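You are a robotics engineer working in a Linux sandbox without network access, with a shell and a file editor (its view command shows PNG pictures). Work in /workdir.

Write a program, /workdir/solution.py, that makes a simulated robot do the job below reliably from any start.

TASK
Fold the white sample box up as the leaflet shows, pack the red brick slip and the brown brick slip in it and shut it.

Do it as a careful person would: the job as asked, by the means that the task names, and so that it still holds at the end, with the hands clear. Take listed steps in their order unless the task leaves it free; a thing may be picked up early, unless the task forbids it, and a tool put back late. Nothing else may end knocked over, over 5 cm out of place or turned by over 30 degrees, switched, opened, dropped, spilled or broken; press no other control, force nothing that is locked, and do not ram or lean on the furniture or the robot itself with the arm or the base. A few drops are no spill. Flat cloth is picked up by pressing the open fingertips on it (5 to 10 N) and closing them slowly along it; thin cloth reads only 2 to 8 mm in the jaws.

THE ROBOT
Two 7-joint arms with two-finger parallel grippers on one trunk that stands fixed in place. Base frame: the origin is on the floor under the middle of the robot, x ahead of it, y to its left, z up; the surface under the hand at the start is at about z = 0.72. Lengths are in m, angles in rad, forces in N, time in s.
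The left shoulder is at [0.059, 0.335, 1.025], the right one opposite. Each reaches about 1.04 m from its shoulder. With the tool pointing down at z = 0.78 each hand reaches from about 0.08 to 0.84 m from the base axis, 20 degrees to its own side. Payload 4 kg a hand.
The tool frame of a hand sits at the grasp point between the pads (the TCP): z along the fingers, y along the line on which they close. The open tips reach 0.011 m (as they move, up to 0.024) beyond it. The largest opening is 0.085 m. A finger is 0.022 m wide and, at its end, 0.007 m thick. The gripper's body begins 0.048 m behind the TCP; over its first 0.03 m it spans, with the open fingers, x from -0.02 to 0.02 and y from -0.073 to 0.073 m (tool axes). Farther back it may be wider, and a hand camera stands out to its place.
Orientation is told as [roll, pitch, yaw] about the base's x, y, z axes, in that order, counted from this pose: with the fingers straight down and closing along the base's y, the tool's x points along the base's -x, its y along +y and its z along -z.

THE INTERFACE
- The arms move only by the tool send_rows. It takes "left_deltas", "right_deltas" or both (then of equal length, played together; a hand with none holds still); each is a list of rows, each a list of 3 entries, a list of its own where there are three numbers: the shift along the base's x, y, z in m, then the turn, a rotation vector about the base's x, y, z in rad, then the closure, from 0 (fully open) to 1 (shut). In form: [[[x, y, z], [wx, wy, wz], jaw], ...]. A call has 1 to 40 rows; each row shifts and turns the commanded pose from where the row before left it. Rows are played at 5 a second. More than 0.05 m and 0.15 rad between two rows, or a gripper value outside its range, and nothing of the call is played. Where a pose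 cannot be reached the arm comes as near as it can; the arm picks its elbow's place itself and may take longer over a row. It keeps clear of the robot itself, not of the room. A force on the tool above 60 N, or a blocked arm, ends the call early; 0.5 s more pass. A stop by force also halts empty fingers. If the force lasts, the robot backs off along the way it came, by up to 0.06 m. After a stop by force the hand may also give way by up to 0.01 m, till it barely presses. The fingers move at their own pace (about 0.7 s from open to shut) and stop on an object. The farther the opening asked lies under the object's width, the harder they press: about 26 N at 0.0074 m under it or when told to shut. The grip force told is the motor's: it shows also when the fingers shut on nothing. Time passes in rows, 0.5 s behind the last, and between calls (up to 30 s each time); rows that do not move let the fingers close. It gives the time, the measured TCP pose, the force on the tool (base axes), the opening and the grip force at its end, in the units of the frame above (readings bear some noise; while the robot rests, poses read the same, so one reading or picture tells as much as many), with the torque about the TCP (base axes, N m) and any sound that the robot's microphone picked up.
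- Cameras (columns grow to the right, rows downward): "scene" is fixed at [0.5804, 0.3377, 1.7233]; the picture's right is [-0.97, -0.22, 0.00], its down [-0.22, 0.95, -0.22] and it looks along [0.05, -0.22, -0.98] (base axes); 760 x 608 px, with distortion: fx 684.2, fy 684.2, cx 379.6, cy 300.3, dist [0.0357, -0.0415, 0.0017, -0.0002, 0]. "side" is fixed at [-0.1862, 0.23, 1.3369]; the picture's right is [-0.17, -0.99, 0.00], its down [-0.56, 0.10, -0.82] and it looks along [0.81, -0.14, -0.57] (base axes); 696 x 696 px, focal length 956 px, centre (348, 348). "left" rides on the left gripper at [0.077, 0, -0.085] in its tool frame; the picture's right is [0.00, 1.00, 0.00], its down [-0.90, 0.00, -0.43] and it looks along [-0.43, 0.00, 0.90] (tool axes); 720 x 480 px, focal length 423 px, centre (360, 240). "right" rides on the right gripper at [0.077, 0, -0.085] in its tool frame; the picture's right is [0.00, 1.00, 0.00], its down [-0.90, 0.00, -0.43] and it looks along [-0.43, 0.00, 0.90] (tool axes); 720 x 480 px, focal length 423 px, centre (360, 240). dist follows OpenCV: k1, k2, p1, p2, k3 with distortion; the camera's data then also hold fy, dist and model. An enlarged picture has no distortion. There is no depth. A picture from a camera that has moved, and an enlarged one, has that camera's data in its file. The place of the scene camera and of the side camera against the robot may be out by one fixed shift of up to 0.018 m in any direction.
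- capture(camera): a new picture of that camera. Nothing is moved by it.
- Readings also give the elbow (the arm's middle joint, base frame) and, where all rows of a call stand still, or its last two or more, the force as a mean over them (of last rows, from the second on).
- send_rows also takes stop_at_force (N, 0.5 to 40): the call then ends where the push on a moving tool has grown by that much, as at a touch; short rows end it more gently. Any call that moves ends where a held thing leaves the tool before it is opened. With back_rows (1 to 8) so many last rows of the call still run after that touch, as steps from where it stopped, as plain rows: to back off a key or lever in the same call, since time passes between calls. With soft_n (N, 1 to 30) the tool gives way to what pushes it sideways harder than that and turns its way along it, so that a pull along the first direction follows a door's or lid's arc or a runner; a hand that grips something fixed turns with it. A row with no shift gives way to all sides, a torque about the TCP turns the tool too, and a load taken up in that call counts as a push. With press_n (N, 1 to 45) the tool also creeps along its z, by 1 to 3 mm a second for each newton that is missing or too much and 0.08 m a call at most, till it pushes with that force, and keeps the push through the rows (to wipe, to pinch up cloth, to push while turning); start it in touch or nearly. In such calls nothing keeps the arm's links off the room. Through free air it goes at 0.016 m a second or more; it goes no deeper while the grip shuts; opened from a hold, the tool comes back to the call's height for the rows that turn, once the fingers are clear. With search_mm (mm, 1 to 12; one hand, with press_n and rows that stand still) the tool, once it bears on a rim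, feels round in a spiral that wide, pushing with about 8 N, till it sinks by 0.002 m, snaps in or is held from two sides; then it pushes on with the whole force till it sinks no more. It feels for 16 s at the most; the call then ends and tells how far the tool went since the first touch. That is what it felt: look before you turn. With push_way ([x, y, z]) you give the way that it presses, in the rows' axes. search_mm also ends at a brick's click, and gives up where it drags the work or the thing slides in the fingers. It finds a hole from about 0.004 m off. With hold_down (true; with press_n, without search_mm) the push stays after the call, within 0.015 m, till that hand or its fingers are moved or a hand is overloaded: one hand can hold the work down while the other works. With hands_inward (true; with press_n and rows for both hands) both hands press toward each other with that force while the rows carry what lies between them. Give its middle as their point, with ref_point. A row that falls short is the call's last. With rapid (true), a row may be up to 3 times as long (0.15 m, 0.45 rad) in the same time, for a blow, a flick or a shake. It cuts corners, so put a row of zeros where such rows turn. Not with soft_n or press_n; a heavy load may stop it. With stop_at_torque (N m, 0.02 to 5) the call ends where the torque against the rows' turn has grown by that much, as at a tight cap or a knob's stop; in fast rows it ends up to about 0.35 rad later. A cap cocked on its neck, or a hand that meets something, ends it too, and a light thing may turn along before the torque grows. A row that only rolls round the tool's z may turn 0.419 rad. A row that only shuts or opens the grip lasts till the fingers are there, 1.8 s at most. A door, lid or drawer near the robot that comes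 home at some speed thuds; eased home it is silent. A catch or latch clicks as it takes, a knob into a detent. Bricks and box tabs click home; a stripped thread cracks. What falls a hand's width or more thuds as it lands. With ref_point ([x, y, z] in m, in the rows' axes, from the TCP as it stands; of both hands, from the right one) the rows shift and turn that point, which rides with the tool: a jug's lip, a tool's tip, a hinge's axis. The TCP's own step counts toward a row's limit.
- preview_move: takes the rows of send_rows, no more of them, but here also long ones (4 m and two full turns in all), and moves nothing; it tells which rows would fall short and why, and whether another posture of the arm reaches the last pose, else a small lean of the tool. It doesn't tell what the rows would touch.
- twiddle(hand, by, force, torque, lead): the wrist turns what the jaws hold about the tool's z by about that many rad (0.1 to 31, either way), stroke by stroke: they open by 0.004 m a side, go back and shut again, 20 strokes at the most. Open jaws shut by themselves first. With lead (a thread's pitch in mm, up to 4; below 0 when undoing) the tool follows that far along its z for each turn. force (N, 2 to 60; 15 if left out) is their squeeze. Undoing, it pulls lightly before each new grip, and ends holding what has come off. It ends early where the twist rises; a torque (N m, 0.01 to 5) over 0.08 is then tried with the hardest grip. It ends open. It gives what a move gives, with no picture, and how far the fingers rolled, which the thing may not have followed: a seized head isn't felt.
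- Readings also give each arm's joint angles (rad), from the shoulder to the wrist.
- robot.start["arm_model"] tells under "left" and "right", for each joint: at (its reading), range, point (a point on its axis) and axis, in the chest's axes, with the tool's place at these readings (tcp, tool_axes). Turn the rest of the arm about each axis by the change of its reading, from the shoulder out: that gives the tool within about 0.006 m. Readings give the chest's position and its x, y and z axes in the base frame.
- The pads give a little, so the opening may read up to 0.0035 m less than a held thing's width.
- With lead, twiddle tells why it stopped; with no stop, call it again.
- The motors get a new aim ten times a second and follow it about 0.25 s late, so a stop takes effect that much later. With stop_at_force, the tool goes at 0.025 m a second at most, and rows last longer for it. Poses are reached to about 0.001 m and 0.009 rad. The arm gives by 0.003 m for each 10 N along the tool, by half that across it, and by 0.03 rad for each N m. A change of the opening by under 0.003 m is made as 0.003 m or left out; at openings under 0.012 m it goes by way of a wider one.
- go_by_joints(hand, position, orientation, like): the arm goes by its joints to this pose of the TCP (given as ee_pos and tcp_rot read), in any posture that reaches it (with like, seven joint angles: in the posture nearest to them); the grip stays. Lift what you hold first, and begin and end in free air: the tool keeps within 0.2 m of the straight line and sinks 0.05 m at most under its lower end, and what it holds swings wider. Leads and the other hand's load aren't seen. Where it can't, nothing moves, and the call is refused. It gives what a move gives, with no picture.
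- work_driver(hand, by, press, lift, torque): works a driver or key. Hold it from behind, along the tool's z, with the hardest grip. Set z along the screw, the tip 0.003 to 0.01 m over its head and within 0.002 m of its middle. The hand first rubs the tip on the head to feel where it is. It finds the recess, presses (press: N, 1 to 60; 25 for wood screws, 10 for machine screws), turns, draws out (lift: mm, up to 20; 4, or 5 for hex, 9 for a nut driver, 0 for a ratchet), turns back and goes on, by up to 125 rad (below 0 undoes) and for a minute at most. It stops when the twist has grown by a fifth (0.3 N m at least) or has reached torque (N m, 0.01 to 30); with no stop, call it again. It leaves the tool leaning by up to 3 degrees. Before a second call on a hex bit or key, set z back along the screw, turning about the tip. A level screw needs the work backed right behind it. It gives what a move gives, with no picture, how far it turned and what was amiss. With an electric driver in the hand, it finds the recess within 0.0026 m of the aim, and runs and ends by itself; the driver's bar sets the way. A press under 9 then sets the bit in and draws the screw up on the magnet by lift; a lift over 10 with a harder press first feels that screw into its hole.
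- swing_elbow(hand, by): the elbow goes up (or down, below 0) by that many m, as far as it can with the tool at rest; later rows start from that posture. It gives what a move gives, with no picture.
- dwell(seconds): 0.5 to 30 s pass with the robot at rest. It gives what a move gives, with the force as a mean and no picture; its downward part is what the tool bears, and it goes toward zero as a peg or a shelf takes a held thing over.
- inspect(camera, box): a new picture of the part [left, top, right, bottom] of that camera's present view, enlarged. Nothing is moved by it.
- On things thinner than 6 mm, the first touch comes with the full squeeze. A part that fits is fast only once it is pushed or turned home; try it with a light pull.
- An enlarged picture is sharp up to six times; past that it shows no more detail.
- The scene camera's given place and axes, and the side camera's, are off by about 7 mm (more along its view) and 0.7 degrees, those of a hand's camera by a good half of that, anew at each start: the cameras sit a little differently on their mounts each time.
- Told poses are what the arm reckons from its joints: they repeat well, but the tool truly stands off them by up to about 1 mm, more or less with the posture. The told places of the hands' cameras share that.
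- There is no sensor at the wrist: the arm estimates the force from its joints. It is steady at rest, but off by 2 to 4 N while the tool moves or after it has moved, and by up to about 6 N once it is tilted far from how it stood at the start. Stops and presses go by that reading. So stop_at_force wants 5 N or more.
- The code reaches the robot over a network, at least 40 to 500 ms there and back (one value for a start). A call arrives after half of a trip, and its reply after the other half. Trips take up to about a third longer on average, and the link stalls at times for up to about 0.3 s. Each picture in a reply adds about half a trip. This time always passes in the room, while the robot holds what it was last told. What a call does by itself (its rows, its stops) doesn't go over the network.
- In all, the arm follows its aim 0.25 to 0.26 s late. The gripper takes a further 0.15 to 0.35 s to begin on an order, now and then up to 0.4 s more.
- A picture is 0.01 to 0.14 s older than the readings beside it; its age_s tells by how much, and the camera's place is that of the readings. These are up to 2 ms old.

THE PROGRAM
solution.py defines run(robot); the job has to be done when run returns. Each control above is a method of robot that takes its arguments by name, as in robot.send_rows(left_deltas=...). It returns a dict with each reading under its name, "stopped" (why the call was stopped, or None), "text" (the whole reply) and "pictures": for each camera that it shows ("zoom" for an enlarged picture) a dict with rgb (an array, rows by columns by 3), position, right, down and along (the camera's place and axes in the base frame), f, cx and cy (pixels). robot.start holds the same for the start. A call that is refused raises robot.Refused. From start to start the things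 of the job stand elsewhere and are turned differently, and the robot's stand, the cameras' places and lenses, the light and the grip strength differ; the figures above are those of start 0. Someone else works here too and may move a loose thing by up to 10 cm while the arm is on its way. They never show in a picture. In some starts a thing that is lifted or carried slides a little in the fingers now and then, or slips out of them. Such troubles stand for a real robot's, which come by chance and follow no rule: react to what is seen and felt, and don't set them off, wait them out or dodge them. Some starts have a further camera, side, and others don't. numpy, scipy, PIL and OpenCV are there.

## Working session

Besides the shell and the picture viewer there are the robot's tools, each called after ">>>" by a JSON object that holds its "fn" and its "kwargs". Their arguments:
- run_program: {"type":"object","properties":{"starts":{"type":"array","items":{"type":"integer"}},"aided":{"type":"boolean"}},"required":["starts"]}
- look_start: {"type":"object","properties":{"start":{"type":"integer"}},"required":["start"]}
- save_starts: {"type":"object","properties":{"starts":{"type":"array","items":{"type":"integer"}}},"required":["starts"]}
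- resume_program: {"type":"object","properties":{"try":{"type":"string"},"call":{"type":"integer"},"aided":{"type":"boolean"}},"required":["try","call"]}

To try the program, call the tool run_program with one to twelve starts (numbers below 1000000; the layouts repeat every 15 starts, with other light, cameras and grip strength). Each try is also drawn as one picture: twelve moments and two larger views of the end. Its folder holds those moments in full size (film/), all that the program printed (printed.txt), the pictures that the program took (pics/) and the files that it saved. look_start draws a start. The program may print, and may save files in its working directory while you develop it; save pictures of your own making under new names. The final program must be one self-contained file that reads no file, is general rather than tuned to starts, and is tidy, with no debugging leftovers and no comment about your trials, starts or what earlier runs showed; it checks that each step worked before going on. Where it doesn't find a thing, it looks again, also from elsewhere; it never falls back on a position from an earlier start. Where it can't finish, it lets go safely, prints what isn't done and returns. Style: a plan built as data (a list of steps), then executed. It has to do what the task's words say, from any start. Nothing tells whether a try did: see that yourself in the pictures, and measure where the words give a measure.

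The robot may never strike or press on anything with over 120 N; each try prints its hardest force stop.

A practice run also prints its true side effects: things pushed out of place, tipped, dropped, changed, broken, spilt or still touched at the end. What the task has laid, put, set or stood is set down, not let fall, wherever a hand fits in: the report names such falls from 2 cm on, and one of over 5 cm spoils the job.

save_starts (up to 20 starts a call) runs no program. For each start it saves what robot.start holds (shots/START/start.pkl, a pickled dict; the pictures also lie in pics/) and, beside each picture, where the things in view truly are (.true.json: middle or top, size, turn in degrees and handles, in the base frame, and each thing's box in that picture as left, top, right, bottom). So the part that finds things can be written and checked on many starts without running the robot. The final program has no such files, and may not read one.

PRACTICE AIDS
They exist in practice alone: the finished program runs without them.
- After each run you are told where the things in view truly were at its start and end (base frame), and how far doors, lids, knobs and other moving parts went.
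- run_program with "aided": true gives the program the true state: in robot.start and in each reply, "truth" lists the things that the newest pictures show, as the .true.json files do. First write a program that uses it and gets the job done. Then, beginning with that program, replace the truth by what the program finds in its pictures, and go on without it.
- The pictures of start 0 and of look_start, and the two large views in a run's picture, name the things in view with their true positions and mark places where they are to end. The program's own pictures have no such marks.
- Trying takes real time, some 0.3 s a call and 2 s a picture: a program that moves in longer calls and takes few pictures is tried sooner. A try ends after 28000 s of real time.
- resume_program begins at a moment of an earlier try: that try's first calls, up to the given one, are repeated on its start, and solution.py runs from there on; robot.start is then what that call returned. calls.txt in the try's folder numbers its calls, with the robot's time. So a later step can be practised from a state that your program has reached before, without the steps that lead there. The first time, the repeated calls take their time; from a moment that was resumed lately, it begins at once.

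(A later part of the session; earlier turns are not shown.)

>>> {"fn": "run_program", "kwargs": {"starts": [5010,5026,5042,5058,5074,5090,5106,5122,5138,5154]}}

```text
start 5010: the program ran to its end; ended at 546 s after 251 calls; force stops 0; side effects: none; picture: runs/089_start5010/film.png
truly, at the start (base frame, m): white sample box middle [0.588, 0.101, 0.721], turned -33.0 degrees; red brick slip middle [0.321, 0.01, 0.73], turned -124.0 degrees; white sample box inside top [0.589, 0.103, 0.723], turned -33.0 degrees; brown brick slip middle [0.49, -0.16, 0.73], turned 125.0 degrees; white sample box inner wall middle [0.512, -0.016, 0.721], turned to 0.0 degrees (shut 90.0, open 0.0); white sample box left back ear middle [0.554, 0.234, 0.721], turned to 0.0 degrees (shut 90.0, open 0.0); white sample box right front ear middle [0.621, -0.033, 0.721], turned to 0.0 degrees (shut 90.0, open 0.0); white sample box wall top middle [0.525, 0.003, 0.721], turned to 0.0 degrees (shut 90.0, open 0.0); white sample box left side middle [0.503, 0.156, 0.721], turned to 0.0 degrees (shut 90.0, open 0.0); white sample box front wall middle [0.537, 0.022, 0.721], turned to -0.0 degrees (shut 90.0, open 0.0); white sample box left lid wing middle [0.612, 0.306, 0.721], turned to 0.0 degrees (shut 90.0, open 0.0); white sample box back wall middle [0.639, 0.18, 0.721], turned to -0.0 degrees (shut 90.0, open 0.0); white sample box left front ear middle [0.452, 0.076, 0.721], turned to 0.0 degrees (shut 90.0, open 0.0); white sample box lid middle [0.687, 0.254, 0.721], turned to 0.0 degrees (shut 90.0, open 0.0); white sample box right side middle [0.673, 0.046, 0.721], turned to 0.0 degrees (shut 90.0, open 0.0); white sample box lid flap middle [0.733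, 0.325, 0.721], turned to 0.0 degrees (shut 90.0, open 0.0)
truly, at the end (base frame, m): white sample box middle [0.406, 0.014, 0.721], turned -62.0 degrees; red brick slip middle [0.393, 0.047, 0.733], turned 27.0 degrees; white sample box inside top [0.407, 0.015, 0.723], turned -62.0 degrees; brown brick slip middle [0.422, -0.014, 0.733], turned -152.0 degrees; white sample box wall top middle [0.343, -0.019, 0.761], turned to 89.3 degrees (shut 90.0, open 0.0); white sample box right front ear middle [0.37, -0.07, 0.741], turned to 89.5 degrees (shut 90.0, open 0.0); white sample box lid flap middle [0.351, -0.015, 0.743], turned to 85.2 degrees (shut 90.0, open 0.0); white sample box front wall middle [0.34, -0.021, 0.741], turned to 89.2 degrees (shut 90.0, open 0.0); white sample box inner wall middle [0.347, -0.017, 0.741], turned to 89.6 degrees (shut 90.0, open 0.0); white sample box left back ear middle [0.44, 0.1, 0.741], turned to 89.2 degrees (shut 90.0, open 0.0); white sample box lid middle [0.412, 0.018, 0.759], turned to 94.0 degrees (shut 90.0, open 0.0); white sample box right lid wing middle [0.446, -0.051, 0.745], turned to 91.7 degrees (shut 90.0, open 0.0); white sample box right side middle [0.444, -0.058, 0.741], turned to 89.5 degrees (shut 90.0, open 0.0); white sample box left front ear middle [0.316, 0.031, 0.741], turned to 89.5 degrees (shut 90.0, open 0.0); white sample box left lid wing middle [0.374, 0.085, 0.745], turned to 89.6 degrees (shut 90.0, open 0.0); white sample box back wall middle [0.472, 0.05, 0.741], turned to 86.8 degrees (shut 90.0, open 0.0)
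truly, parts that move: white sample box inner wall turns from 90 (shut) to 0 (open) degrees: 0 at the start, 0 to 124.7 on the way, 89.6 at the end; white sample box left back ear turns from 90 (shut) to 0 (open) degrees: 0 at the start, -71.9 to 161.8 on the way, 89.2 at the end; white sample box right front ear turns from 90 (shut) to 0 (open) degrees: 0 at the start, -76.2 to 153 on the way, 89.5 at the end; white sample box wall top turns from 90 (shut) to 0 (open) degrees: 0 at the start, 0 to 93.9 on the way, 89.3 at the end; white sample box left side turns from 90 (shut) to 0 (open) degrees: 0 at the start, 0 to 160.2 on the way, 89.5 at the end; white sample box front wall turns from 90 (shut) to 0 (open) degrees: -0 at the start, -0.1 to 90.8 on the way, 89.2 at the end; white sample box left lid wing turns from 90 (shut) to 0 (open) degrees: 0 at the start, 0 to 172 on the way, 89.6 at the end; white sample box back wall turns from 90 (shut) to 0 (open) degrees: -0 at the start, -0.8 to 90.6 on the way, 86.8 at the end
The box is packed and shut.

start 5026: the program ran to its end; ended at 528 s after 255 calls; force stops 0; side effects: none; picture: runs/089_start5026/film.png
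truly, at the start (base frame, m): white sample box middle [0.573, 0.022, 0.721], turned -76.0 degrees; red brick slip middle [0.345, 0.044, 0.73], turned -159.0 degrees; white sample box inside top [0.574, 0.023, 0.723], turned -76.0 degrees; brown brick slip middle [0.336, -0.087, 0.73], turned -149.0 degrees; white sample box left side middle [0.548, 0.12, 0.721], turned to 0.0 degrees (shut 90.0, open 0.0); white sample box left front ear middle [0.456, 0.097, 0.721], turned to 0.0 degrees (shut 90.0, open 0.0); white sample box left back ear middle [0.638, 0.143, 0.721], turned to 0.0 degrees (shut 90.0, open 0.0); white sample box front wall middle [0.482, -0.001, 0.721], turned to -0.0 degrees (shut 90.0, open 0.0); white sample box wall top middle [0.459, -0.006, 0.721], turned to 0.0 degrees (shut 90.0, open 0.0); white sample box back wall middle [0.663, 0.045, 0.721], turned to -0.0 degrees (shut 90.0, open 0.0); leaflet middle [0.708, -0.273, 0.853], turned -174.0 degrees; white sample box inner wall middle [0.438, -0.012, 0.721], turned to 0.0 degrees (shut 90.0, open 0.0); white sample box left lid wing middle [0.729, 0.156, 0.721], turned to 0.0 degrees (shut 90.0, open 0.0); white sample box right front ear middle [0.505, -0.099, 0.721], turned to 0.0 degrees (shut 90.0, open 0.0); white sample box lid middle [0.749, 0.067, 0.721], turned to -0.0 degrees (shut 90.0, open 0.0); white sample box right side middle [0.597, -0.076, 0.721], turned to 0.0 degrees (shut 90.0, open 0.0)
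truly, at the end (base frame, m): white sample box middle [0.378, -0.023, 0.721], turned -75.0 degrees; red brick slip middle [0.394, -0.059, 0.733], turned -163.0 degrees; white sample box inside top [0.38, -0.022, 0.723], turned -75.0 degrees; brown brick slip middle [0.378, 0.007, 0.733], turned -165.0 degrees; white sample box left back ear middle [0.431, 0.053, 0.741], turned to 89.2 degrees (shut 90.0, open 0.0); white sample box right back ear middle [0.462, -0.061, 0.741], turned to 89.2 degrees (shut 90.0, open 0.0); white sample box left lid wing middle [0.362, 0.053, 0.747], turned to 90.0 degrees (shut 90.0, open 0.0); white sample box right lid wing middle [0.403, -0.096, 0.747], turned to 90.5 degrees (shut 90.0, open 0.0); white sample box left side middle [0.357, 0.056, 0.741], turned to 89.6 degrees (shut 90.0, open 0.0); white sample box right side middle [0.4, -0.102, 0.741], turned to 89.1 degrees (shut 90.0, open 0.0); white sample box lid middle [0.385, -0.021, 0.762], turned to 92.4 degrees (shut 90.0, open 0.0); white sample box back wall middle [0.451, -0.003, 0.741], turned to 86.6 degrees (shut 90.0, open 0.0); white sample box right front ear middle [0.325, -0.097, 0.741], turned to 89.5 degrees (shut 90.0, open 0.0); white sample box left front ear middle [0.295, 0.014, 0.741], turned to 89.5 degrees (shut 90.0, open 0.0); white sample box wall top middle [0.31, -0.041, 0.761], turned to 90.2 degrees (shut 90.0, open 0.0); leaflet middle [0.708, -0.273, 0.853], turned -174.0 degrees
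truly, parts that move: white sample box left side turns from 90 (shut) to 0 (open) degrees: 0 at the start, 0 to 160.9 on the way, 89.6 at the end; white sample box left front ear turns from 90 (shut) to 0 (open) degrees: 0 at the start, -76.7 to 154.6 on the way, 89.5 at the end; white sample box left back ear turns from 90 (shut) to 0 (open) degrees: 0 at the start, -76.7 to 163.5 on the way, 89.2 at the end; white sample box front wall turns from 90 (shut) to 0 (open) degrees: -0 at the start, -0.1 to 90.7 on the way, 89.2 at the end; white sample box wall top turns from 90 (shut) to 0 (open) degrees: 0 at the start, 0 to 94.4 on the way, 90.2 at the end; white sample box back wall turns from 90 (shut) to 0 (open) degrees: -0 at the start, -0.8 to 90.6 on the way, 86.6 at the end; white sample box inner wall turns from 90 (shut) to 0 (open) degrees: 0 at the start, 0 to 124.7 on the way, 88.8 at the end; white sample box left lid wing turns from 90 (shut) to 0 (open) degrees: 0 at the start, 0 to 172 on the way, 90 at the end
The box is packed and shut.

start 5042: the program ran to its end; ended at 490 s after 249 calls; force stops 0; side effects: none; picture: runs/089_start5042/film.png
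truly, at the start (base frame, m): white sample box middle [0.596, 0.158, 0.721], turned -73.0 degrees; red brick slip middle [0.381, -0.023, 0.73], turned 143.0 degrees; white sample box inside top [0.598, 0.158, 0.723], turned -73.0 degrees; brown brick slip middle [0.522, -0.074, 0.73], turned 40.0 degrees; white sample box left side middle [0.566, 0.254, 0.721], turned to 0.0 degrees (shut 90.0, open 0.0); white sample box left front ear middle [0.475, 0.225, 0.721], turned to 0.0 degrees (shut 90.0, open 0.0); white sample box right front ear middle [0.536, 0.033, 0.721], turned to 0.0 degrees (shut 90.0, open 0.0); white sample box left back ear middle [0.654, 0.282, 0.721], turned to 0.0 degrees (shut 90.0, open 0.0); white sample box right side middle [0.626, 0.061, 0.721], turned to 0.0 degrees (shut 90.0, open 0.0); leaflet middle [0.806, -0.144, 0.853], turned -134.0 degrees; white sample box front wall middle [0.506, 0.129, 0.721], turned to -0.0 degrees (shut 90.0, open 0.0); white sample box left lid wing middle [0.745, 0.3, 0.721], turned to 0.0 degrees (shut 90.0, open 0.0); white sample box wall top middle [0.485, 0.123, 0.721], turned to 0.0 degrees (shut 90.0, open 0.0); white sample box inner wall middle [0.463, 0.116, 0.721], turned to 0.0 degrees (shut 90.0, open 0.0); white sample box back wall middle [0.685, 0.186, 0.721], turned to -0.0 degrees (shut 90.0, open 0.0); white sample box right back ear middle [0.715, 0.089, 0.721], turned to 0.0 degrees (shut 90.0, open 0.0)
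truly, at the end (base frame, m): white sample box middle [0.397, 0.075, 0.721], turned -72.0 degrees; red brick slip middle [0.393, 0.109, 0.733], turned -163.0 degrees; white sample box inside top [0.399, 0.075, 0.723], turned -72.0 degrees; brown brick slip middle [0.412, 0.045, 0.733], turned 18.0 degrees; white sample box wall top middle [0.329, 0.053, 0.761], turned to 87.1 degrees (shut 90.0, open 0.0); white sample box right front ear middle [0.347, -0.002, 0.741], turned to 89.5 degrees (shut 90.0, open 0.0); white sample box left back ear middle [0.446, 0.153, 0.741], turned to 89.2 degrees (shut 90.0, open 0.0); white sample box lid flap middle [0.337, 0.056, 0.747], turned to 86.4 degrees (shut 90.0, open 0.0); white sample box front wall middle [0.326, 0.052, 0.741], turned to 89.2 degrees (shut 90.0, open 0.0); white sample box inner wall middle [0.333, 0.054, 0.742], turned to 91.8 degrees (shut 90.0, open 0.0); white sample box left lid wing middle [0.378, 0.15, 0.747], turned to 89.2 degrees (shut 90.0, open 0.0); white sample box right lid wing middle [0.425, 0.003, 0.747], turned to 90.0 degrees (shut 90.0, open 0.0); white sample box lid middle [0.404, 0.077, 0.761], turned to 92.6 degrees (shut 90.0, open 0.0); white sample box left side middle [0.372, 0.153, 0.741], turned to 89.3 degrees (shut 90.0, open 0.0); white sample box right side middle [0.422, -0.003, 0.741], turned to 89.3 degrees (shut 90.0, open 0.0); white sample box back wall middle [0.469, 0.098, 0.741], turned to 86.7 degrees (shut 90.0, open 0.0)
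truly, parts that move: white sample box left side turns from 90 (shut) to 0 (open) degrees: 0 at the start, 0 to 160.9 on the way, 89.3 at the end; white sample box left front ear turns from 90 (shut) to 0 (open) degrees: 0 at the start, -76.6 to 151 on the way, 89.5 at the end; white sample box right front ear turns from 90 (shut) to 0 (open) degrees: 0 at the start, -78.9 to 153.1 on the way, 89.5 at the end; white sample box left back ear turns from 90 (shut) to 0 (open) degrees: 0 at the start, -76.6 to 162.3 on the way, 89.2 at the end; white sample box right side turns from 90 (shut) to 0 (open) degrees: 0 at the start, 0 to 161.5 on the way, 89.3 at the end; white sample box front wall turns from 90 (shut) to 0 (open) degrees: -0 at the start, -0.1 to 92.5 on the way, 89.2 at the end; white sample box left lid wing turns from 90 (shut) to 0 (open) degrees: 0 at the start, 0 to 172 on the way, 89.2 at the end; white sample box wall top turns from 90 (shut) to 0 (open) degrees: 0 at the start, 0 to 91.2 on the way, 87.1 at the end
The box is packed and shut.

start 5058: the program ran to its end; ended at 757 s after 315 calls; force stops 0; side effects: none; picture: runs/089_start5058/film.png
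truly, at the start (base frame, m): white sample box middle [0.565, 0.07, 0.721], turned -60.0 degrees; red brick slip middle [0.367, -0.01, 0.73], turned -78.0 degrees; white sample box inside top [0.567, 0.071, 0.723], turned -60.0 degrees; brown brick slip middle [0.52, -0.137, 0.73], turned 169.0 degrees; white sample box right front ear middle [0.534, -0.065, 0.721], turned to 0.0 degrees (shut 90.0, open 0.0); white sample box left side middle [0.514, 0.157, 0.721], turned to 0.0 degrees (shut 90.0, open 0.0); white sample box left back ear middle [0.595, 0.204, 0.721], turned to 0.0 degrees (shut 90.0, open 0.0); white sample box inner wall middle [0.445, 0.0, 0.721], turned to 0.0 degrees (shut 90.0, open 0.0); white sample box wall top middle [0.464, 0.011, 0.721], turned to 0.0 degrees (shut 90.0, open 0.0); white sample box left front ear middle [0.432, 0.109, 0.721], turned to 0.0 degrees (shut 90.0, open 0.0); white sample box right side middle [0.616, -0.018, 0.721], turned to 0.0 degrees (shut 90.0, open 0.0); white sample box front wall middle [0.484, 0.023, 0.721], turned to -0.0 degrees (shut 90.0, open 0.0); white sample box left lid wing middle [0.679, 0.242, 0.721], turned to 0.0 degrees (shut 90.0, open 0.0); white sample box back wall middle [0.646, 0.117, 0.721], turned to -0.0 degrees (shut 90.0, open 0.0); white sample box lid middle [0.723, 0.162, 0.721], turned to 0.0 degrees (shut 90.0, open 0.0); white sample box right back ear middle [0.696, 0.03, 0.721], turned to 0.0 degrees (shut 90.0, open 0.0)
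truly, at the end (base frame, m): white sample box middle [0.455, -0.033, 0.721], turned -38.0 degrees; red brick slip middle [0.433, -0.002, 0.733], turned 50.0 degrees; white sample box inside top [0.457, -0.032, 0.723], turned -38.0 degrees; brown brick slip middle [0.483, -0.05, 0.733], turned -127.0 degrees; white sample box wall top middle [0.412, -0.09, 0.761], turned to 86.8 degrees (shut 90.0, open 0.0); white sample box front wall middle [0.41, -0.092, 0.741], turned to 89.2 degrees (shut 90.0, open 0.0); white sample box inner wall middle [0.414, -0.086, 0.742], turned to 92.2 degrees (shut 90.0, open 0.0); white sample box lid flap middle [0.417, -0.083, 0.74], turned to 86.5 degrees (shut 90.0, open 0.0); white sample box left front ear middle [0.367, -0.054, 0.741], turned to 89.5 degrees (shut 90.0, open 0.0); white sample box lid middle [0.459, -0.029, 0.758], turned to 93.4 degrees (shut 90.0, open 0.0); white sample box right front ear middle [0.458, -0.125, 0.741], turned to 89.5 degrees (shut 90.0, open 0.0); white sample box left back ear middle [0.452, 0.059, 0.741], turned to 89.4 degrees (shut 90.0, open 0.0); white sample box left lid wing middle [0.397, 0.017, 0.743], turned to 90.7 degrees (shut 90.0, open 0.0); white sample box left side middle [0.391, 0.017, 0.741], turned to 89.3 degrees (shut 90.0, open 0.0); white sample box back wall middle [0.501, 0.026, 0.741], turned to 88.9 degrees (shut 90.0, open 0.0); white sample box right lid wing middle [0.518, -0.077, 0.743], turned to 92.8 degrees (shut 90.0, open 0.0)
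truly, parts that move: white sample box right front ear turns from 90 (shut) to 0 (open) degrees: 0 at the start, -78.9 to 150.5 on the way, 89.5 at the end; white sample box left side turns from 90 (shut) to 0 (open) degrees: 0 at the start, 0 to 160.7 on the way, 89.3 at the end; white sample box left back ear turns from 90 (shut) to 0 (open) degrees: 0 at the start, -74.5 to 161.7 on the way, 89.4 at the end; white sample box inner wall turns from 90 (shut) to 0 (open) degrees: 0 at the start, 0 to 126.4 on the way, 92.2 at the end; white sample box wall top turns from 90 (shut) to 0 (open) degrees: 0 at the start, 0 to 90.7 on the way, 86.8 at the end; white sample box left front ear turns from 90 (shut) to 0 (open) degrees: 0 at the start, -74.5 to 156.2 on the way, 89.5 at the end; white sample box right side turns from 90 (shut) to 0 (open) degrees: 0 at the start, 0 to 161.5 on the way, 89.2 at the end; white sample box front wall turns from 90 (shut) to 0 (open) degrees: -0 at the start, -0.1 to 90.7 on the way, 89.2 at the end
fold the left side up: a hand could not get there
The box is packed and shut.

start 5074: the program ran to its end; ended at 562 s after 279 calls; force stops 0; side effects: none; picture: runs/089_start5074/film.png
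truly, at the start (base frame, m): white sample box middle [0.55, 0.057, 0.721], turned -53.0 degrees; red brick slip middle [0.37, -0.039, 0.73], turned 128.0 degrees; white sample box inside top [0.551, 0.058, 0.723], turned -53.0 degrees; brown brick slip middle [0.505, -0.145, 0.73], turned -18.0 degrees; white sample box left side middle [0.489, 0.138, 0.721], turned to 0.0 degrees (shut 90.0, open 0.0); white sample box left back ear middle [0.564, 0.194, 0.721], turned to 0.0 degrees (shut 90.0, open 0.0); white sample box back wall middle [0.625, 0.113, 0.721], turned to -0.0 degrees (shut 90.0, open 0.0); white sample box left front ear middle [0.413, 0.081, 0.721], turned to 0.0 degrees (shut 90.0, open 0.0); white sample box left lid wing middle [0.643, 0.241, 0.721], turned to 0.0 degrees (shut 90.0, open 0.0); white sample box front wall middle [0.475, 0.001, 0.721], turned to -0.0 degrees (shut 90.0, open 0.0); white sample box lid middle [0.696, 0.167, 0.721], turned to 0.0 degrees (shut 90.0, open 0.0); white sample box wall top middle [0.457, -0.013, 0.721], turned to 0.0 degrees (shut 90.0, open 0.0); white sample box inner wall middle [0.438, -0.026, 0.721], turned to 0.0 degrees (shut 90.0, open 0.0); white sample box right side middle [0.611, -0.024, 0.721], turned to 0.0 degrees (shut 90.0, open 0.0); white sample box right back ear middle [0.685, 0.032, 0.721], turned to 0.0 degrees (shut 90.0, open 0.0); white sample box right lid wing middle [0.753, 0.095, 0.721], turned to 0.0 degrees (shut 90.0, open 0.0)
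truly, at the end (base frame, m): white sample box middle [0.509, -0.056, 0.721], turned -16.0 degrees; red brick slip middle [0.477, -0.039, 0.733], turned 75.0 degrees; white sample box inside top [0.51, -0.054, 0.723], turned -16.0 degrees; brown brick slip middle [0.542, -0.056, 0.733], turned -106.0 degrees; white sample box wall top middle [0.49, -0.124, 0.761], turned to 89.6 degrees (shut 90.0, open 0.0); white sample box lid middle [0.511, -0.049, 0.757], turned to 95.2 degrees (shut 90.0, open 0.0); white sample box inner wall middle [0.491, -0.12, 0.741], turned to 89.4 degrees (shut 90.0, open 0.0); white sample box front wall middle [0.489, -0.127, 0.741], turned to 89.2 degrees (shut 90.0, open 0.0); white sample box left front ear middle [0.434, -0.108, 0.741], turned to 89.5 degrees (shut 90.0, open 0.0); white sample box lid flap middle [0.492, -0.116, 0.739], turned to 84.3 degrees (shut 90.0, open 0.0); white sample box right front ear middle [0.545, -0.14, 0.741], turned to 89.5 degrees (shut 90.0, open 0.0); white sample box left lid wing middle [0.436, -0.03, 0.742], turned to 89.3 degrees (shut 90.0, open 0.0); white sample box left side middle [0.431, -0.033, 0.741], turned to 89.6 degrees (shut 90.0, open 0.0); white sample box back wall middle [0.53, 0.016, 0.741], turned to 87.5 degrees (shut 90.0, open 0.0); white sample box right lid wing middle [0.584, -0.072, 0.742], turned to 91.4 degrees (shut 90.0, open 0.0); white sample box right side middle [0.588, -0.078, 0.741], turned to 89.6 degrees (shut 90.0, open 0.0)
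truly, parts that move: white sample box left side turns from 90 (shut) to 0 (open) degrees: 0 at the start, 0 to 155.7 on the way, 89.6 at the end; white sample box left back ear turns from 90 (shut) to 0 (open) degrees: 0 at the start, -57.6 to 161.5 on the way, 89.3 at the end; white sample box back wall turns from 90 (shut) to 0 (open) degrees: -0 at the start, -0.8 to 90.6 on the way, 87.5 at the end; white sample box left front ear turns from 90 (shut) to 0 (open) degrees: 0 at the start, -57.6 to 159.3 on the way, 89.5 at the end; white sample box left lid wing turns from 90 (shut) to 0 (open) degrees: 0 at the start, 0 to 172 on the way, 89.3 at the end; white sample box front wall turns from 90 (shut) to 0 (open) degrees: -0 at the start, -0.2 to 91.9 on the way, 89.2 at the end; white sample box lid turns from 90 (shut) to 0 (open) degrees: 0 at the start, -0.3 to 95.2 on the way, 95.2 at the end; white sample box wall top turns from 90 (shut) to 0 (open) degrees: 0 at the start, 0 to 94 on the way, 89.6 at the end
The box is packed and shut.

start 5090: the program ran to its end; ended at 564 s after 270 calls; force stops 0; side effects: none; picture: runs/089_start5090/film.png
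truly, at the start (base frame, m): white sample box middle [0.547, 0.174, 0.721], turned -63.0 degrees; red brick slip middle [0.359, 0.036, 0.73], turned 14.0 degrees; white sample box inside top [0.548, 0.175, 0.723], turned -63.0 degrees; brown brick slip middle [0.58, -0.096, 0.73], turned -95.0 degrees; white sample box left back ear middle [0.583, 0.306, 0.721], turned to 0.0 degrees (shut 90.0, open 0.0); white sample box left side middle [0.5, 0.264, 0.721], turned to 0.0 degrees (shut 90.0, open 0.0); white sample box left lid wing middle [0.668, 0.34, 0.721], turned to 0.0 degrees (shut 90.0, open 0.0); white sample box back wall middle [0.63, 0.217, 0.721], turned to -0.0 degrees (shut 90.0, open 0.0); white sample box left front ear middle [0.416, 0.22, 0.721], turned to 0.0 degrees (shut 90.0, open 0.0); white sample box lid middle [0.708, 0.258, 0.721], turned to 0.0 degrees (shut 90.0, open 0.0); white sample box right front ear middle [0.509, 0.041, 0.721], turned to 0.0 degrees (shut 90.0, open 0.0); white sample box front wall middle [0.463, 0.131, 0.721], turned to -0.0 degrees (shut 90.0, open 0.0); white sample box wall top middle [0.443, 0.12, 0.721], turned to 0.0 degrees (shut 90.0, open 0.0); white sample box inner wall middle [0.423, 0.11, 0.721], turned to 0.0 degrees (shut 90.0, open 0.0); white sample box right side middle [0.593, 0.084, 0.721], turned to 0.0 degrees (shut 90.0, open 0.0); white sample box right back ear middle [0.676, 0.127, 0.721], turned to 0.0 degrees (shut 90.0, open 0.0)
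truly, at the end (base frame, m): white sample box middle [0.397, 0.082, 0.721], turned -58.0 degrees; red brick slip middle [0.382, 0.12, 0.733], turned 31.0 degrees; white sample box inside top [0.398, 0.083, 0.723], turned -58.0 degrees; brown brick slip middle [0.416, 0.061, 0.733], turned -147.0 degrees; white sample box wall top middle [0.337, 0.044, 0.761], turned to 88.7 degrees (shut 90.0, open 0.0); white sample box right front ear middle [0.368, -0.004, 0.741], turned to 89.5 degrees (shut 90.0, open 0.0); white sample box lid flap middle [0.344, 0.049, 0.744], turned to 85.7 degrees (shut 90.0, open 0.0); white sample box front wall middle [0.334, 0.043, 0.741], turned to 89.2 degrees (shut 90.0, open 0.0); white sample box inner wall middle [0.34, 0.046, 0.741], turned to 90.3 degrees (shut 90.0, open 0.0); white sample box lid middle [0.403, 0.086, 0.76], turned to 93.6 degrees (shut 90.0, open 0.0); white sample box left back ear middle [0.425, 0.17, 0.741], turned to 89.2 degrees (shut 90.0, open 0.0); white sample box left front ear middle [0.306, 0.093, 0.741], turned to 89.5 degrees (shut 90.0, open 0.0); white sample box right lid wing middle [0.442, 0.02, 0.745], turned to 92.1 degrees (shut 90.0, open 0.0); white sample box right side middle [0.441, 0.013, 0.741], turned to 89.4 degrees (shut 90.0, open 0.0); white sample box back wall middle [0.461, 0.123, 0.741], turned to 86.8 degrees (shut 90.0, open 0.0); white sample box left lid wing middle [0.36, 0.15, 0.745], turned to 90.1 degrees (shut 90.0, open 0.0)
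truly, parts that move: white sample box left back ear turns from 90 (shut) to 0 (open) degrees: 0 at the start, -72.5 to 163.4 on the way, 89.2 at the end; white sample box left side turns from 90 (shut) to 0 (open) degrees: 0 at the start, 0 to 160.4 on the way, 89.5 at the end; white sample box left lid wing turns from 90 (shut) to 0 (open) degrees: 0 at the start, 0 to 172 on the way, 90.1 at the end; white sample box back wall turns from 90 (shut) to 0 (open) degrees: -0 at the start, -0.7 to 90.7 on the way, 86.8 at the end; white sample box left front ear turns from 90 (shut) to 0 (open) degrees: 0 at the start, -72.5 to 155.1 on the way, 89.5 at the end; white sample box lid turns from 90 (shut) to 0 (open) degrees: 0 at the start, -0.2 to 93.6 on the way, 93.6 at the end; white sample box right front ear turns from 90 (shut) to 0 (open) degrees: 0 at the start, -78.9 to 149.3 on the way, 89.5 at the end; white sample box front wall turns from 90 (shut) to 0 (open) degrees: -0 at the start, -0.1 to 90.7 on the way, 89.2 at the end
The box is packed and shut.

start 5106: the program ran to its end; ended at 648 s after 269 calls; force stops 0; side effects: none; picture: runs/089_start5106/film.png
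truly, at the start (base frame, m): white sample box middle [0.594, 0.032, 0.721], turned -42.0 degrees; red brick slip middle [0.327, 0.013, 0.73], turned 174.0 degrees; white sample box inside top [0.595, 0.033, 0.723], turned -42.0 degrees; brown brick slip middle [0.497, -0.154, 0.73], turned -8.0 degrees; white sample box left back ear middle [0.581, 0.168, 0.722], turned to 0.0 degrees (shut 90.0, open 0.0); white sample box left side middle [0.519, 0.1, 0.721], turned to -0.0 degrees (shut 90.0, open 0.0); white sample box left lid wing middle [0.649, 0.23, 0.721], turned to 0.0 degrees (shut 90.0, open 0.0); white sample box left front ear middle [0.455, 0.029, 0.721], turned to 0.0 degrees (shut 90.0, open 0.0); white sample box back wall middle [0.656, 0.101, 0.721], turned to -0.0 degrees (shut 90.0, open 0.0); white sample box lid middle [0.716, 0.167, 0.721], turned to 0.0 degrees (shut 90.0, open 0.0); white sample box front wall middle [0.531, -0.038, 0.721], turned to -0.0 degrees (shut 90.0, open 0.0); white sample box wall top middle [0.515, -0.055, 0.721], turned to 0.0 degrees (shut 90.0, open 0.0); white sample box inner wall middle [0.5, -0.071, 0.721], turned to 0.0 degrees (shut 90.0, open 0.0); white sample box right front ear middle [0.605, -0.106, 0.721], turned to 0.0 degrees (shut 90.0, open 0.0); white sample box lid flap middle [0.772, 0.23, 0.721], turned to 0.0 degrees (shut 90.0, open 0.0); white sample box right back ear middle [0.731, 0.033, 0.722], turned to 0.0 degrees (shut 90.0, open 0.0)
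truly, at the end (base frame, m): white sample box middle [0.445, -0.034, 0.721], turned -39.0 degrees; red brick slip middle [0.424, -0.01, 0.733], turned -130.0 degrees; white sample box inside top [0.446, -0.033, 0.723], turned -39.0 degrees; brown brick slip middle [0.471, -0.048, 0.733], turned 51.0 degrees; white sample box wall top middle [0.4, -0.089, 0.761], turned to 87.8 degrees (shut 90.0, open 0.0); white sample box lid flap middle [0.405, -0.083, 0.745], turned to 86.0 degrees (shut 90.0, open 0.0); white sample box front wall middle [0.398, -0.092, 0.741], turned to 89.2 degrees (shut 90.0, open 0.0); white sample box inner wall middle [0.402, -0.086, 0.742], turned to 91.1 degrees (shut 90.0, open 0.0); white sample box left front ear middle [0.356, -0.053, 0.741], turned to 89.5 degrees (shut 90.0, open 0.0); white sample box lid middle [0.45, -0.029, 0.761], turned to 93.2 degrees (shut 90.0, open 0.0); white sample box right front ear middle [0.445, -0.126, 0.741], turned to 89.5 degrees (shut 90.0, open 0.0); white sample box left back ear middle [0.444, 0.058, 0.741], turned to 89.2 degrees (shut 90.0, open 0.0); white sample box left lid wing middle [0.389, 0.018, 0.746], turned to 90.6 degrees (shut 90.0, open 0.0); white sample box left side middle [0.382, 0.017, 0.741], turned to 89.3 degrees (shut 90.0, open 0.0); white sample box back wall middle [0.493, 0.024, 0.741], turned to 86.7 degrees (shut 90.0, open 0.0); white sample box right lid wing middle [0.507, -0.079, 0.746], turned to 93.3 degrees (shut 90.0, open 0.0)
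truly, parts that move: white sample box left back ear turns from 90 (shut) to 0 (open) degrees: 0 at the start, -76.3 to 159.5 on the way, 89.2 at the end; white sample box left side turns from 90 (shut) to 0 (open) degrees: -0 at the start, -0 to 160.8 on the way, 89.3 at the end; white sample box left lid wing turns from 90 (shut) to 0 (open) degrees: 0 at the start, 0 to 172 on the way, 90.6 at the end; white sample box left front ear turns from 90 (shut) to 0 (open) degrees: 0 at the start, -76.3 to 156.2 on the way, 89.5 at the end; white sample box back wall turns from 90 (shut) to 0 (open) degrees: -0 at the start, -0.7 to 90.7 on the way, 86.7 at the end; white sample box lid turns from 90 (shut) to 0 (open) degrees: 0 at the start, -0.2 to 93.2 on the way, 93.2 at the end; white sample box front wall turns from 90 (shut) to 0 (open) degrees: -0 at the start, -0.1 to 91.6 on the way, 89.2 at the end; white sample box wall top turns from 90 (shut) to 0 (open) degrees: 0 at the start, 0 to 92.2 on the way, 87.8 at the end
The box is packed and shut.

start 5122: the program ran to its end; ended at 576 s after 281 calls; force stops 0; side effects: none; picture: runs/089_start5122/film.png
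truly, at the start (base frame, m): white sample box middle [0.568, 0.129, 0.721], turned -18.0 degrees; red brick slip middle [0.374, 0.018, 0.73], turned 18.0 degrees; white sample box inside top [0.568, 0.13, 0.723], turned -18.0 degrees; brown brick slip middle [0.508, -0.111, 0.73], turned 176.0 degrees; white sample box left lid wing middle [0.536, 0.332, 0.721], turned to 0.0 degrees (shut 90.0, open 0.0); white sample box lid middle [0.623, 0.302, 0.721], turned to 0.0 degrees (shut 90.0, open 0.0); white sample box left back ear middle [0.5, 0.248, 0.721], turned to 0.0 degrees (shut 90.0, open 0.0); white sample box back wall middle [0.596, 0.218, 0.721], turned to -0.0 degrees (shut 90.0, open 0.0); white sample box lid flap middle [0.648, 0.382, 0.721], turned to 0.0 degrees (shut 90.0, open 0.0); white sample box right lid wing middle [0.711, 0.277, 0.721], turned to 0.0 degrees (shut 90.0, open 0.0); white sample box left side middle [0.471, 0.159, 0.721], turned to 0.0 degrees (shut 90.0, open 0.0); white sample box inner wall middle [0.526, -0.004, 0.721], turned to 0.0 degrees (shut 90.0, open 0.0); white sample box right back ear middle [0.692, 0.187, 0.721], turned to 0.0 degrees (shut 90.0, open 0.0); white sample box wall top middle [0.532, 0.017, 0.721], turned to 0.0 degrees (shut 90.0, open 0.0); white sample box front wall middle [0.539, 0.039, 0.721], turned to -0.0 degrees (shut 90.0, open 0.0); white sample box right front ear middle [0.635, 0.008, 0.721], turned to 0.0 degrees (shut 90.0, open 0.0)
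truly, at the end (base frame, m): white sample box middle [0.465, 0.032, 0.721], turned -24.0 degrees; red brick slip middle [0.438, 0.049, 0.733], turned 65.0 degrees; white sample box inside top [0.465, 0.033, 0.723], turned -24.0 degrees; brown brick slip middle [0.495, 0.026, 0.733], turned -114.0 degrees; white sample box wall top middle [0.435, -0.033, 0.761], turned to 78.2 degrees (shut 90.0, open 0.0); white sample box left front ear middle [0.383, -0.009, 0.741], turned to 89.5 degrees (shut 90.0, open 0.0); white sample box inner wall middle [0.437, -0.03, 0.743], turned to 100.5 degrees (shut 90.0, open 0.0); white sample box front wall middle [0.434, -0.036, 0.741], turned to 89.4 degrees (shut 90.0, open 0.0); white sample box lid flap middle [0.438, -0.027, 0.742], turned to 89.0 degrees (shut 90.0, open 0.0); white sample box lid middle [0.467, 0.036, 0.759], turned to 91.3 degrees (shut 90.0, open 0.0); white sample box left lid wing middle [0.395, 0.066, 0.744], turned to 89.7 degrees (shut 90.0, open 0.0); white sample box left side middle [0.39, 0.065, 0.741], turned to 89.0 degrees (shut 90.0, open 0.0); white sample box right front ear middle [0.488, -0.057, 0.741], turned to 89.5 degrees (shut 90.0, open 0.0); white sample box back wall middle [0.495, 0.099, 0.741], turned to 90.2 degrees (shut 90.0, open 0.0); white sample box left back ear middle [0.439, 0.121, 0.741], turned to 89.6 degrees (shut 90.0, open 0.0); white sample box right back ear middle [0.548, 0.072, 0.741], turned to 89.6 degrees (shut 90.0, open 0.0)
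truly, parts that move: white sample box left lid wing turns from 90 (shut) to 0 (open) degrees: 0 at the start, 0 to 172 on the way, 89.7 at the end; white sample box lid turns from 90 (shut) to 0 (open) degrees: 0 at the start, -0.2 to 91.3 on the way, 91.3 at the end; white sample box left back ear turns from 90 (shut) to 0 (open) degrees: 0 at the start, -72.2 to 160.6 on the way, 89.6 at the end; white sample box back wall turns from 90 (shut) to 0 (open) degrees: -0 at the start, -0.5 to 90.6 on the way, 90.2 at the end; white sample box lid flap turns from 90 (shut) to 0 (open) degrees: 0 at the start, -0.1 to 123.3 on the way, 89 at the end; white sample box right lid wing turns from 90 (shut) to 0 (open) degrees: 0 at the start, 0 to 172 on the way, 91.1 at the end; white sample box left side turns from 90 (shut) to 0 (open) degrees: 0 at the start, 0 to 160.3 on the way, 89 at the end; white sample box inner wall turns from 90 (shut) to 0 (open) degrees: 0 at the start, 0 to 125.2 on the way, 100.5 at the end
The box is packed and shut.

start 5138: the program ran to its end; ended at 625 s after 270 calls; force stops 0; side effects: none; picture: runs/089_start5138/film.png
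truly, at the start (base frame, m): white sample box middle [0.598, 0.118, 0.721], turned -68.0 degrees; red brick slip middle [0.431, 0.007, 0.73], turned -78.0 degrees; white sample box inside top [0.6, 0.119, 0.723], turned -68.0 degrees; brown brick slip middle [0.524, -0.139, 0.73], turned -172.0 degrees; white sample box left front ear middle [0.473, 0.177, 0.721], turned to 0.0 degrees (shut 90.0, open 0.0); white sample box left side middle [0.561, 0.212, 0.721], turned to 0.0 degrees (shut 90.0, open 0.0); white sample box left back ear middle [0.648, 0.246, 0.721], turned to 0.0 degrees (shut 90.0, open 0.0); white sample box right front ear middle [0.547, -0.01, 0.721], turned to 0.0 degrees (shut 90.0, open 0.0); white sample box front wall middle [0.511, 0.084, 0.721], turned to -0.0 degrees (shut 90.0, open 0.0); white sample box wall top middle [0.49, 0.075, 0.721], turned to 0.0 degrees (shut 90.0, open 0.0); white sample box inner wall middle [0.469, 0.067, 0.721], turned to 0.0 degrees (shut 90.0, open 0.0); white sample box back wall middle [0.686, 0.153, 0.721], turned to -0.0 degrees (shut 90.0, open 0.0); white sample box right side middle [0.635, 0.024, 0.721], turned to 0.0 degrees (shut 90.0, open 0.0); white sample box left lid wing middle [0.737, 0.271, 0.721], turned to 0.0 degrees (shut 90.0, open 0.0); white sample box lid middle [0.768, 0.185, 0.721], turned to 0.0 degrees (shut 90.0, open 0.0); white sample box right back ear middle [0.722, 0.058, 0.721], turned to 0.0 degrees (shut 90.0, open 0.0)
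truly, at the end (base frame, m): white sample box middle [0.446, -0.037, 0.721], turned -39.0 degrees; red brick slip middle [0.42, -0.006, 0.733], turned 50.0 degrees; white sample box inside top [0.447, -0.036, 0.723], turned -39.0 degrees; brown brick slip middle [0.473, -0.048, 0.733], turned -130.0 degrees; white sample box wall top middle [0.401, -0.093, 0.761], turned to 89.2 degrees (shut 90.0, open 0.0); white sample box lid flap middle [0.406, -0.086, 0.744], turned to 85.5 degrees (shut 90.0, open 0.0); white sample box front wall middle [0.399, -0.095, 0.741], turned to 89.2 degrees (shut 90.0, open 0.0); white sample box inner wall middle [0.403, -0.09, 0.741], turned to 89.8 degrees (shut 90.0, open 0.0); white sample box left front ear middle [0.357, -0.056, 0.741], turned to 89.5 degrees (shut 90.0, open 0.0); white sample box lid middle [0.45, -0.032, 0.76], turned to 93.8 degrees (shut 90.0, open 0.0); white sample box right front ear middle [0.446, -0.129, 0.741], turned to 89.5 degrees (shut 90.0, open 0.0); white sample box left back ear middle [0.444, 0.055, 0.741], turned to 89.2 degrees (shut 90.0, open 0.0); white sample box left lid wing middle [0.389, 0.015, 0.745], turned to 89.9 degrees (shut 90.0, open 0.0); white sample box left side middle [0.382, 0.014, 0.741], turned to 89.5 degrees (shut 90.0, open 0.0); white sample box back wall middle [0.493, 0.021, 0.741], turned to 86.8 degrees (shut 90.0, open 0.0); white sample box right lid wing middle [0.508, -0.082, 0.745], turned to 92.9 degrees (shut 90.0, open 0.0)
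truly, parts that move: white sample box left front ear turns from 90 (shut) to 0 (open) degrees: 0 at the start, -76.4 to 147.5 on the way, 89.5 at the end; white sample box left side turns from 90 (shut) to 0 (open) degrees: 0 at the start, 0 to 160.8 on the way, 89.5 at the end; white sample box left back ear turns from 90 (shut) to 0 (open) degrees: 0 at the start, -76.4 to 159.1 on the way, 89.2 at the end; white sample box right front ear turns from 90 (shut) to 0 (open) degrees: 0 at the start, -78.9 to 150.3 on the way, 89.5 at the end; white sample box front wall turns from 90 (shut) to 0 (open) degrees: -0 at the start, -0.1 to 90.7 on the way, 89.2 at the end; white sample box wall top turns from 90 (shut) to 0 (open) degrees: 0 at the start, 0 to 93.7 on the way, 89.2 at the end; white sample box inner wall turns from 90 (shut) to 0 (open) degrees: 0 at the start, 0 to 128.2 on the way, 89.8 at the end; white sample box back wall turns from 90 (shut) to 0 (open) degrees: -0 at the start, -0.8 to 90.7 on the way, 86.8 at the end
The box is packed and shut.

start 5154: the program ran to its end; ended at 670 s after 273 calls; force stops 0; side effects: none; picture: runs/089_start5154/film.png
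truly, at the start (base frame, m): white sample box middle [0.61, 0.088, 0.721], turned -47.0 degrees; red brick slip middle [0.414, -0.013, 0.73], turned -154.0 degrees; white sample box inside top [0.611, 0.089, 0.723], turned -47.0 degrees; brown brick slip middle [0.532, -0.107, 0.73], turned 170.0 degrees; white sample box left side middle [0.54, 0.162, 0.721], turned to 0.0 degrees (shut 90.0, open 0.0); white sample box left back ear middle [0.608, 0.225, 0.721], turned to 0.0 degrees (shut 90.0, open 0.0); white sample box left front ear middle [0.472, 0.096, 0.721], turned to 0.0 degrees (shut 90.0, open 0.0); white sample box left lid wing middle [0.681, 0.282, 0.721], turned to 0.0 degrees (shut 90.0, open 0.0); white sample box back wall middle [0.678, 0.153, 0.721], turned to -0.0 degrees (shut 90.0, open 0.0); white sample box front wall middle [0.542, 0.024, 0.721], turned to -0.0 degrees (shut 90.0, open 0.0); white sample box right front ear middle [0.61, -0.05, 0.721], turned to 0.0 degrees (shut 90.0, open 0.0); white sample box wall top middle [0.525, 0.008, 0.721], turned to 0.0 degrees (shut 90.0, open 0.0); white sample box inner wall middle [0.509, -0.007, 0.721], turned to 0.0 degrees (shut 90.0, open 0.0); white sample box lid middle [0.742, 0.213, 0.721], turned to 0.0 degrees (shut 90.0, open 0.0); white sample box right side middle [0.679, 0.015, 0.721], turned to 0.0 degrees (shut 90.0, open 0.0); white sample box right back ear middle [0.747, 0.079, 0.721], turned to 0.0 degrees (shut 90.0, open 0.0)
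truly, at the end (base frame, m): white sample box middle [0.411, 0.043, 0.721], turned -59.0 degrees; red brick slip middle [0.397, 0.08, 0.733], turned -150.0 degrees; white sample box inside top [0.412, 0.044, 0.723], turned -59.0 degrees; brown brick slip middle [0.435, 0.025, 0.733], turned -149.0 degrees; white sample box right lid wing middle [0.453, -0.021, 0.743], turned to 92.7 degrees (shut 90.0, open 0.0); white sample box right side middle [0.453, -0.027, 0.741], turned to 89.3 degrees (shut 90.0, open 0.0); white sample box left back ear middle [0.44, 0.131, 0.741], turned to 89.7 degrees (shut 90.0, open 0.0); white sample box right back ear middle [0.502, 0.029, 0.741], turned to 89.7 degrees (shut 90.0, open 0.0); white sample box lid middle [0.415, 0.046, 0.757], turned to 92.3 degrees (shut 90.0, open 0.0); white sample box back wall middle [0.474, 0.082, 0.741], turned to 90.4 degrees (shut 90.0, open 0.0); white sample box left lid wing middle [0.373, 0.11, 0.743], turned to 91.4 degrees (shut 90.0, open 0.0); white sample box left side middle [0.368, 0.113, 0.741], turned to 89.3 degrees (shut 90.0, open 0.0); white sample box right front ear middle [0.38, -0.043, 0.741], turned to 89.5 degrees (shut 90.0, open 0.0); white sample box wall top middle [0.35, 0.006, 0.761], turned to 87.3 degrees (shut 90.0, open 0.0); white sample box inner wall middle [0.353, 0.008, 0.742], turned to 91.6 degrees (shut 90.0, open 0.0); white sample box lid flap middle [0.356, 0.01, 0.739], turned to 88.0 degrees (shut 90.0, open 0.0)
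truly, parts that move: white sample box left side turns from 90 (shut) to 0 (open) degrees: 0 at the start, 0 to 160.7 on the way, 89.3 at the end; white sample box left back ear turns from 90 (shut) to 0 (open) degrees: 0 at the start, -75.9 to 162.3 on the way, 89.7 at the end; white sample box left front ear turns from 90 (shut) to 0 (open) degrees: 0 at the start, -76 to 154.5 on the way, 89.5 at the end; white sample box left lid wing turns from 90 (shut) to 0 (open) degrees: 0 at the start, 0 to 172 on the way, 91.4 at the end; white sample box back wall turns from 90 (shut) to 0 (open) degrees: -0 at the start, -0.8 to 90.7 on the way, 90.4 at the end; white sample box front wall turns from 90 (shut) to 0 (open) degrees: -0 at the start, -0.1 to 90.8 on the way, 89.2 at the end; white sample box right front ear turns from 90 (shut) to 0 (open) degrees: 0 at the start, -76.2 to 153.2 on the way, 89.5 at the end; white sample box wall top turns from 90 (shut) to 0 (open) degrees: 0 at the start, 0 to 90.9 on the way, 87.3 at the end
The box is packed and shut.
```

View /workdir/runs/089_start5122/film.png

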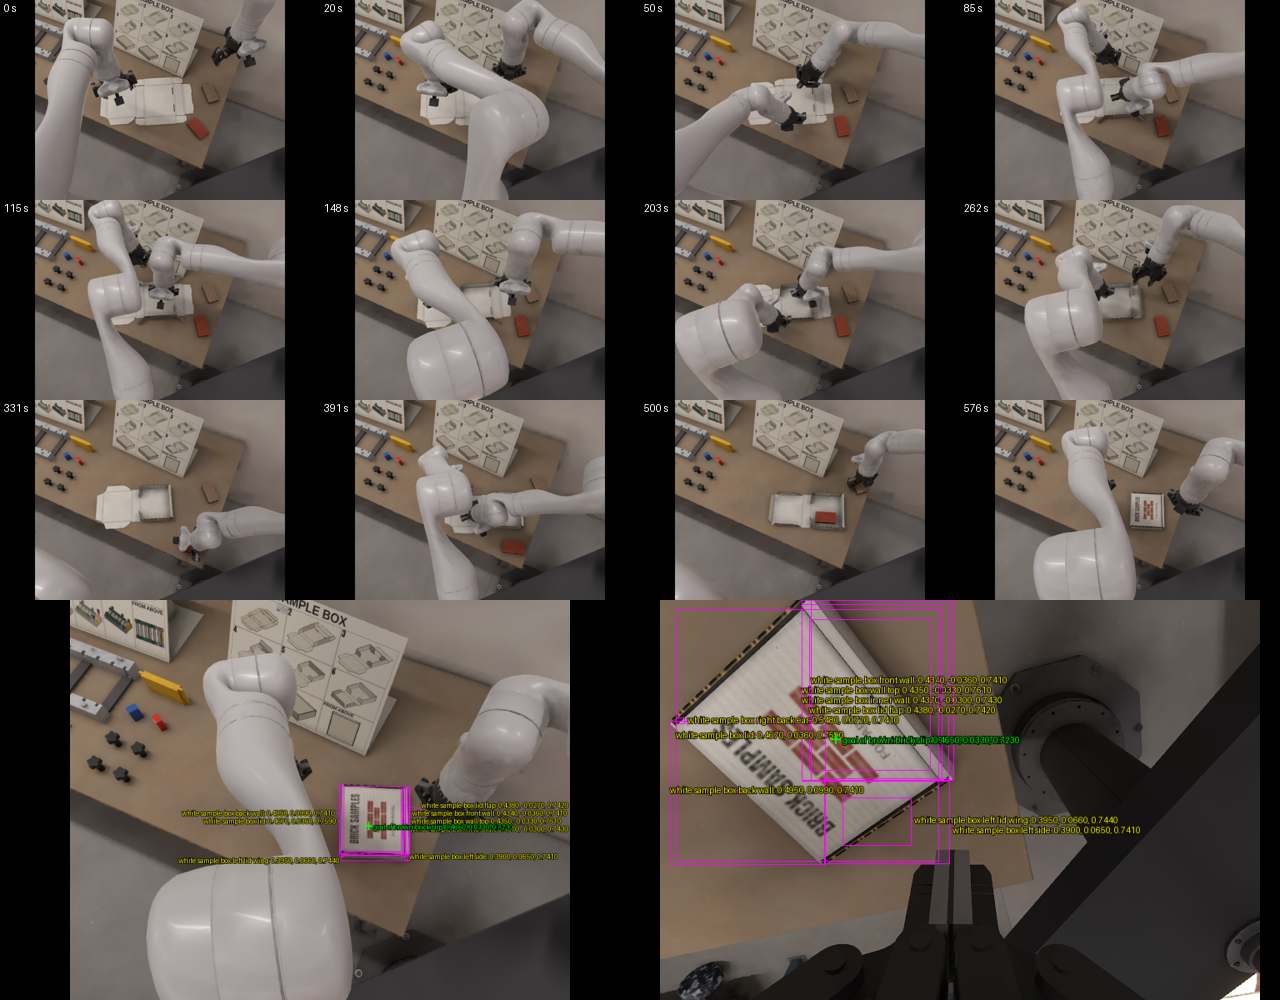

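```bash
cd /workdir; ls runs/089_start5122 | head
```

```text
calls.txt
film
film.png
pics
printed.txt
solution.py
```

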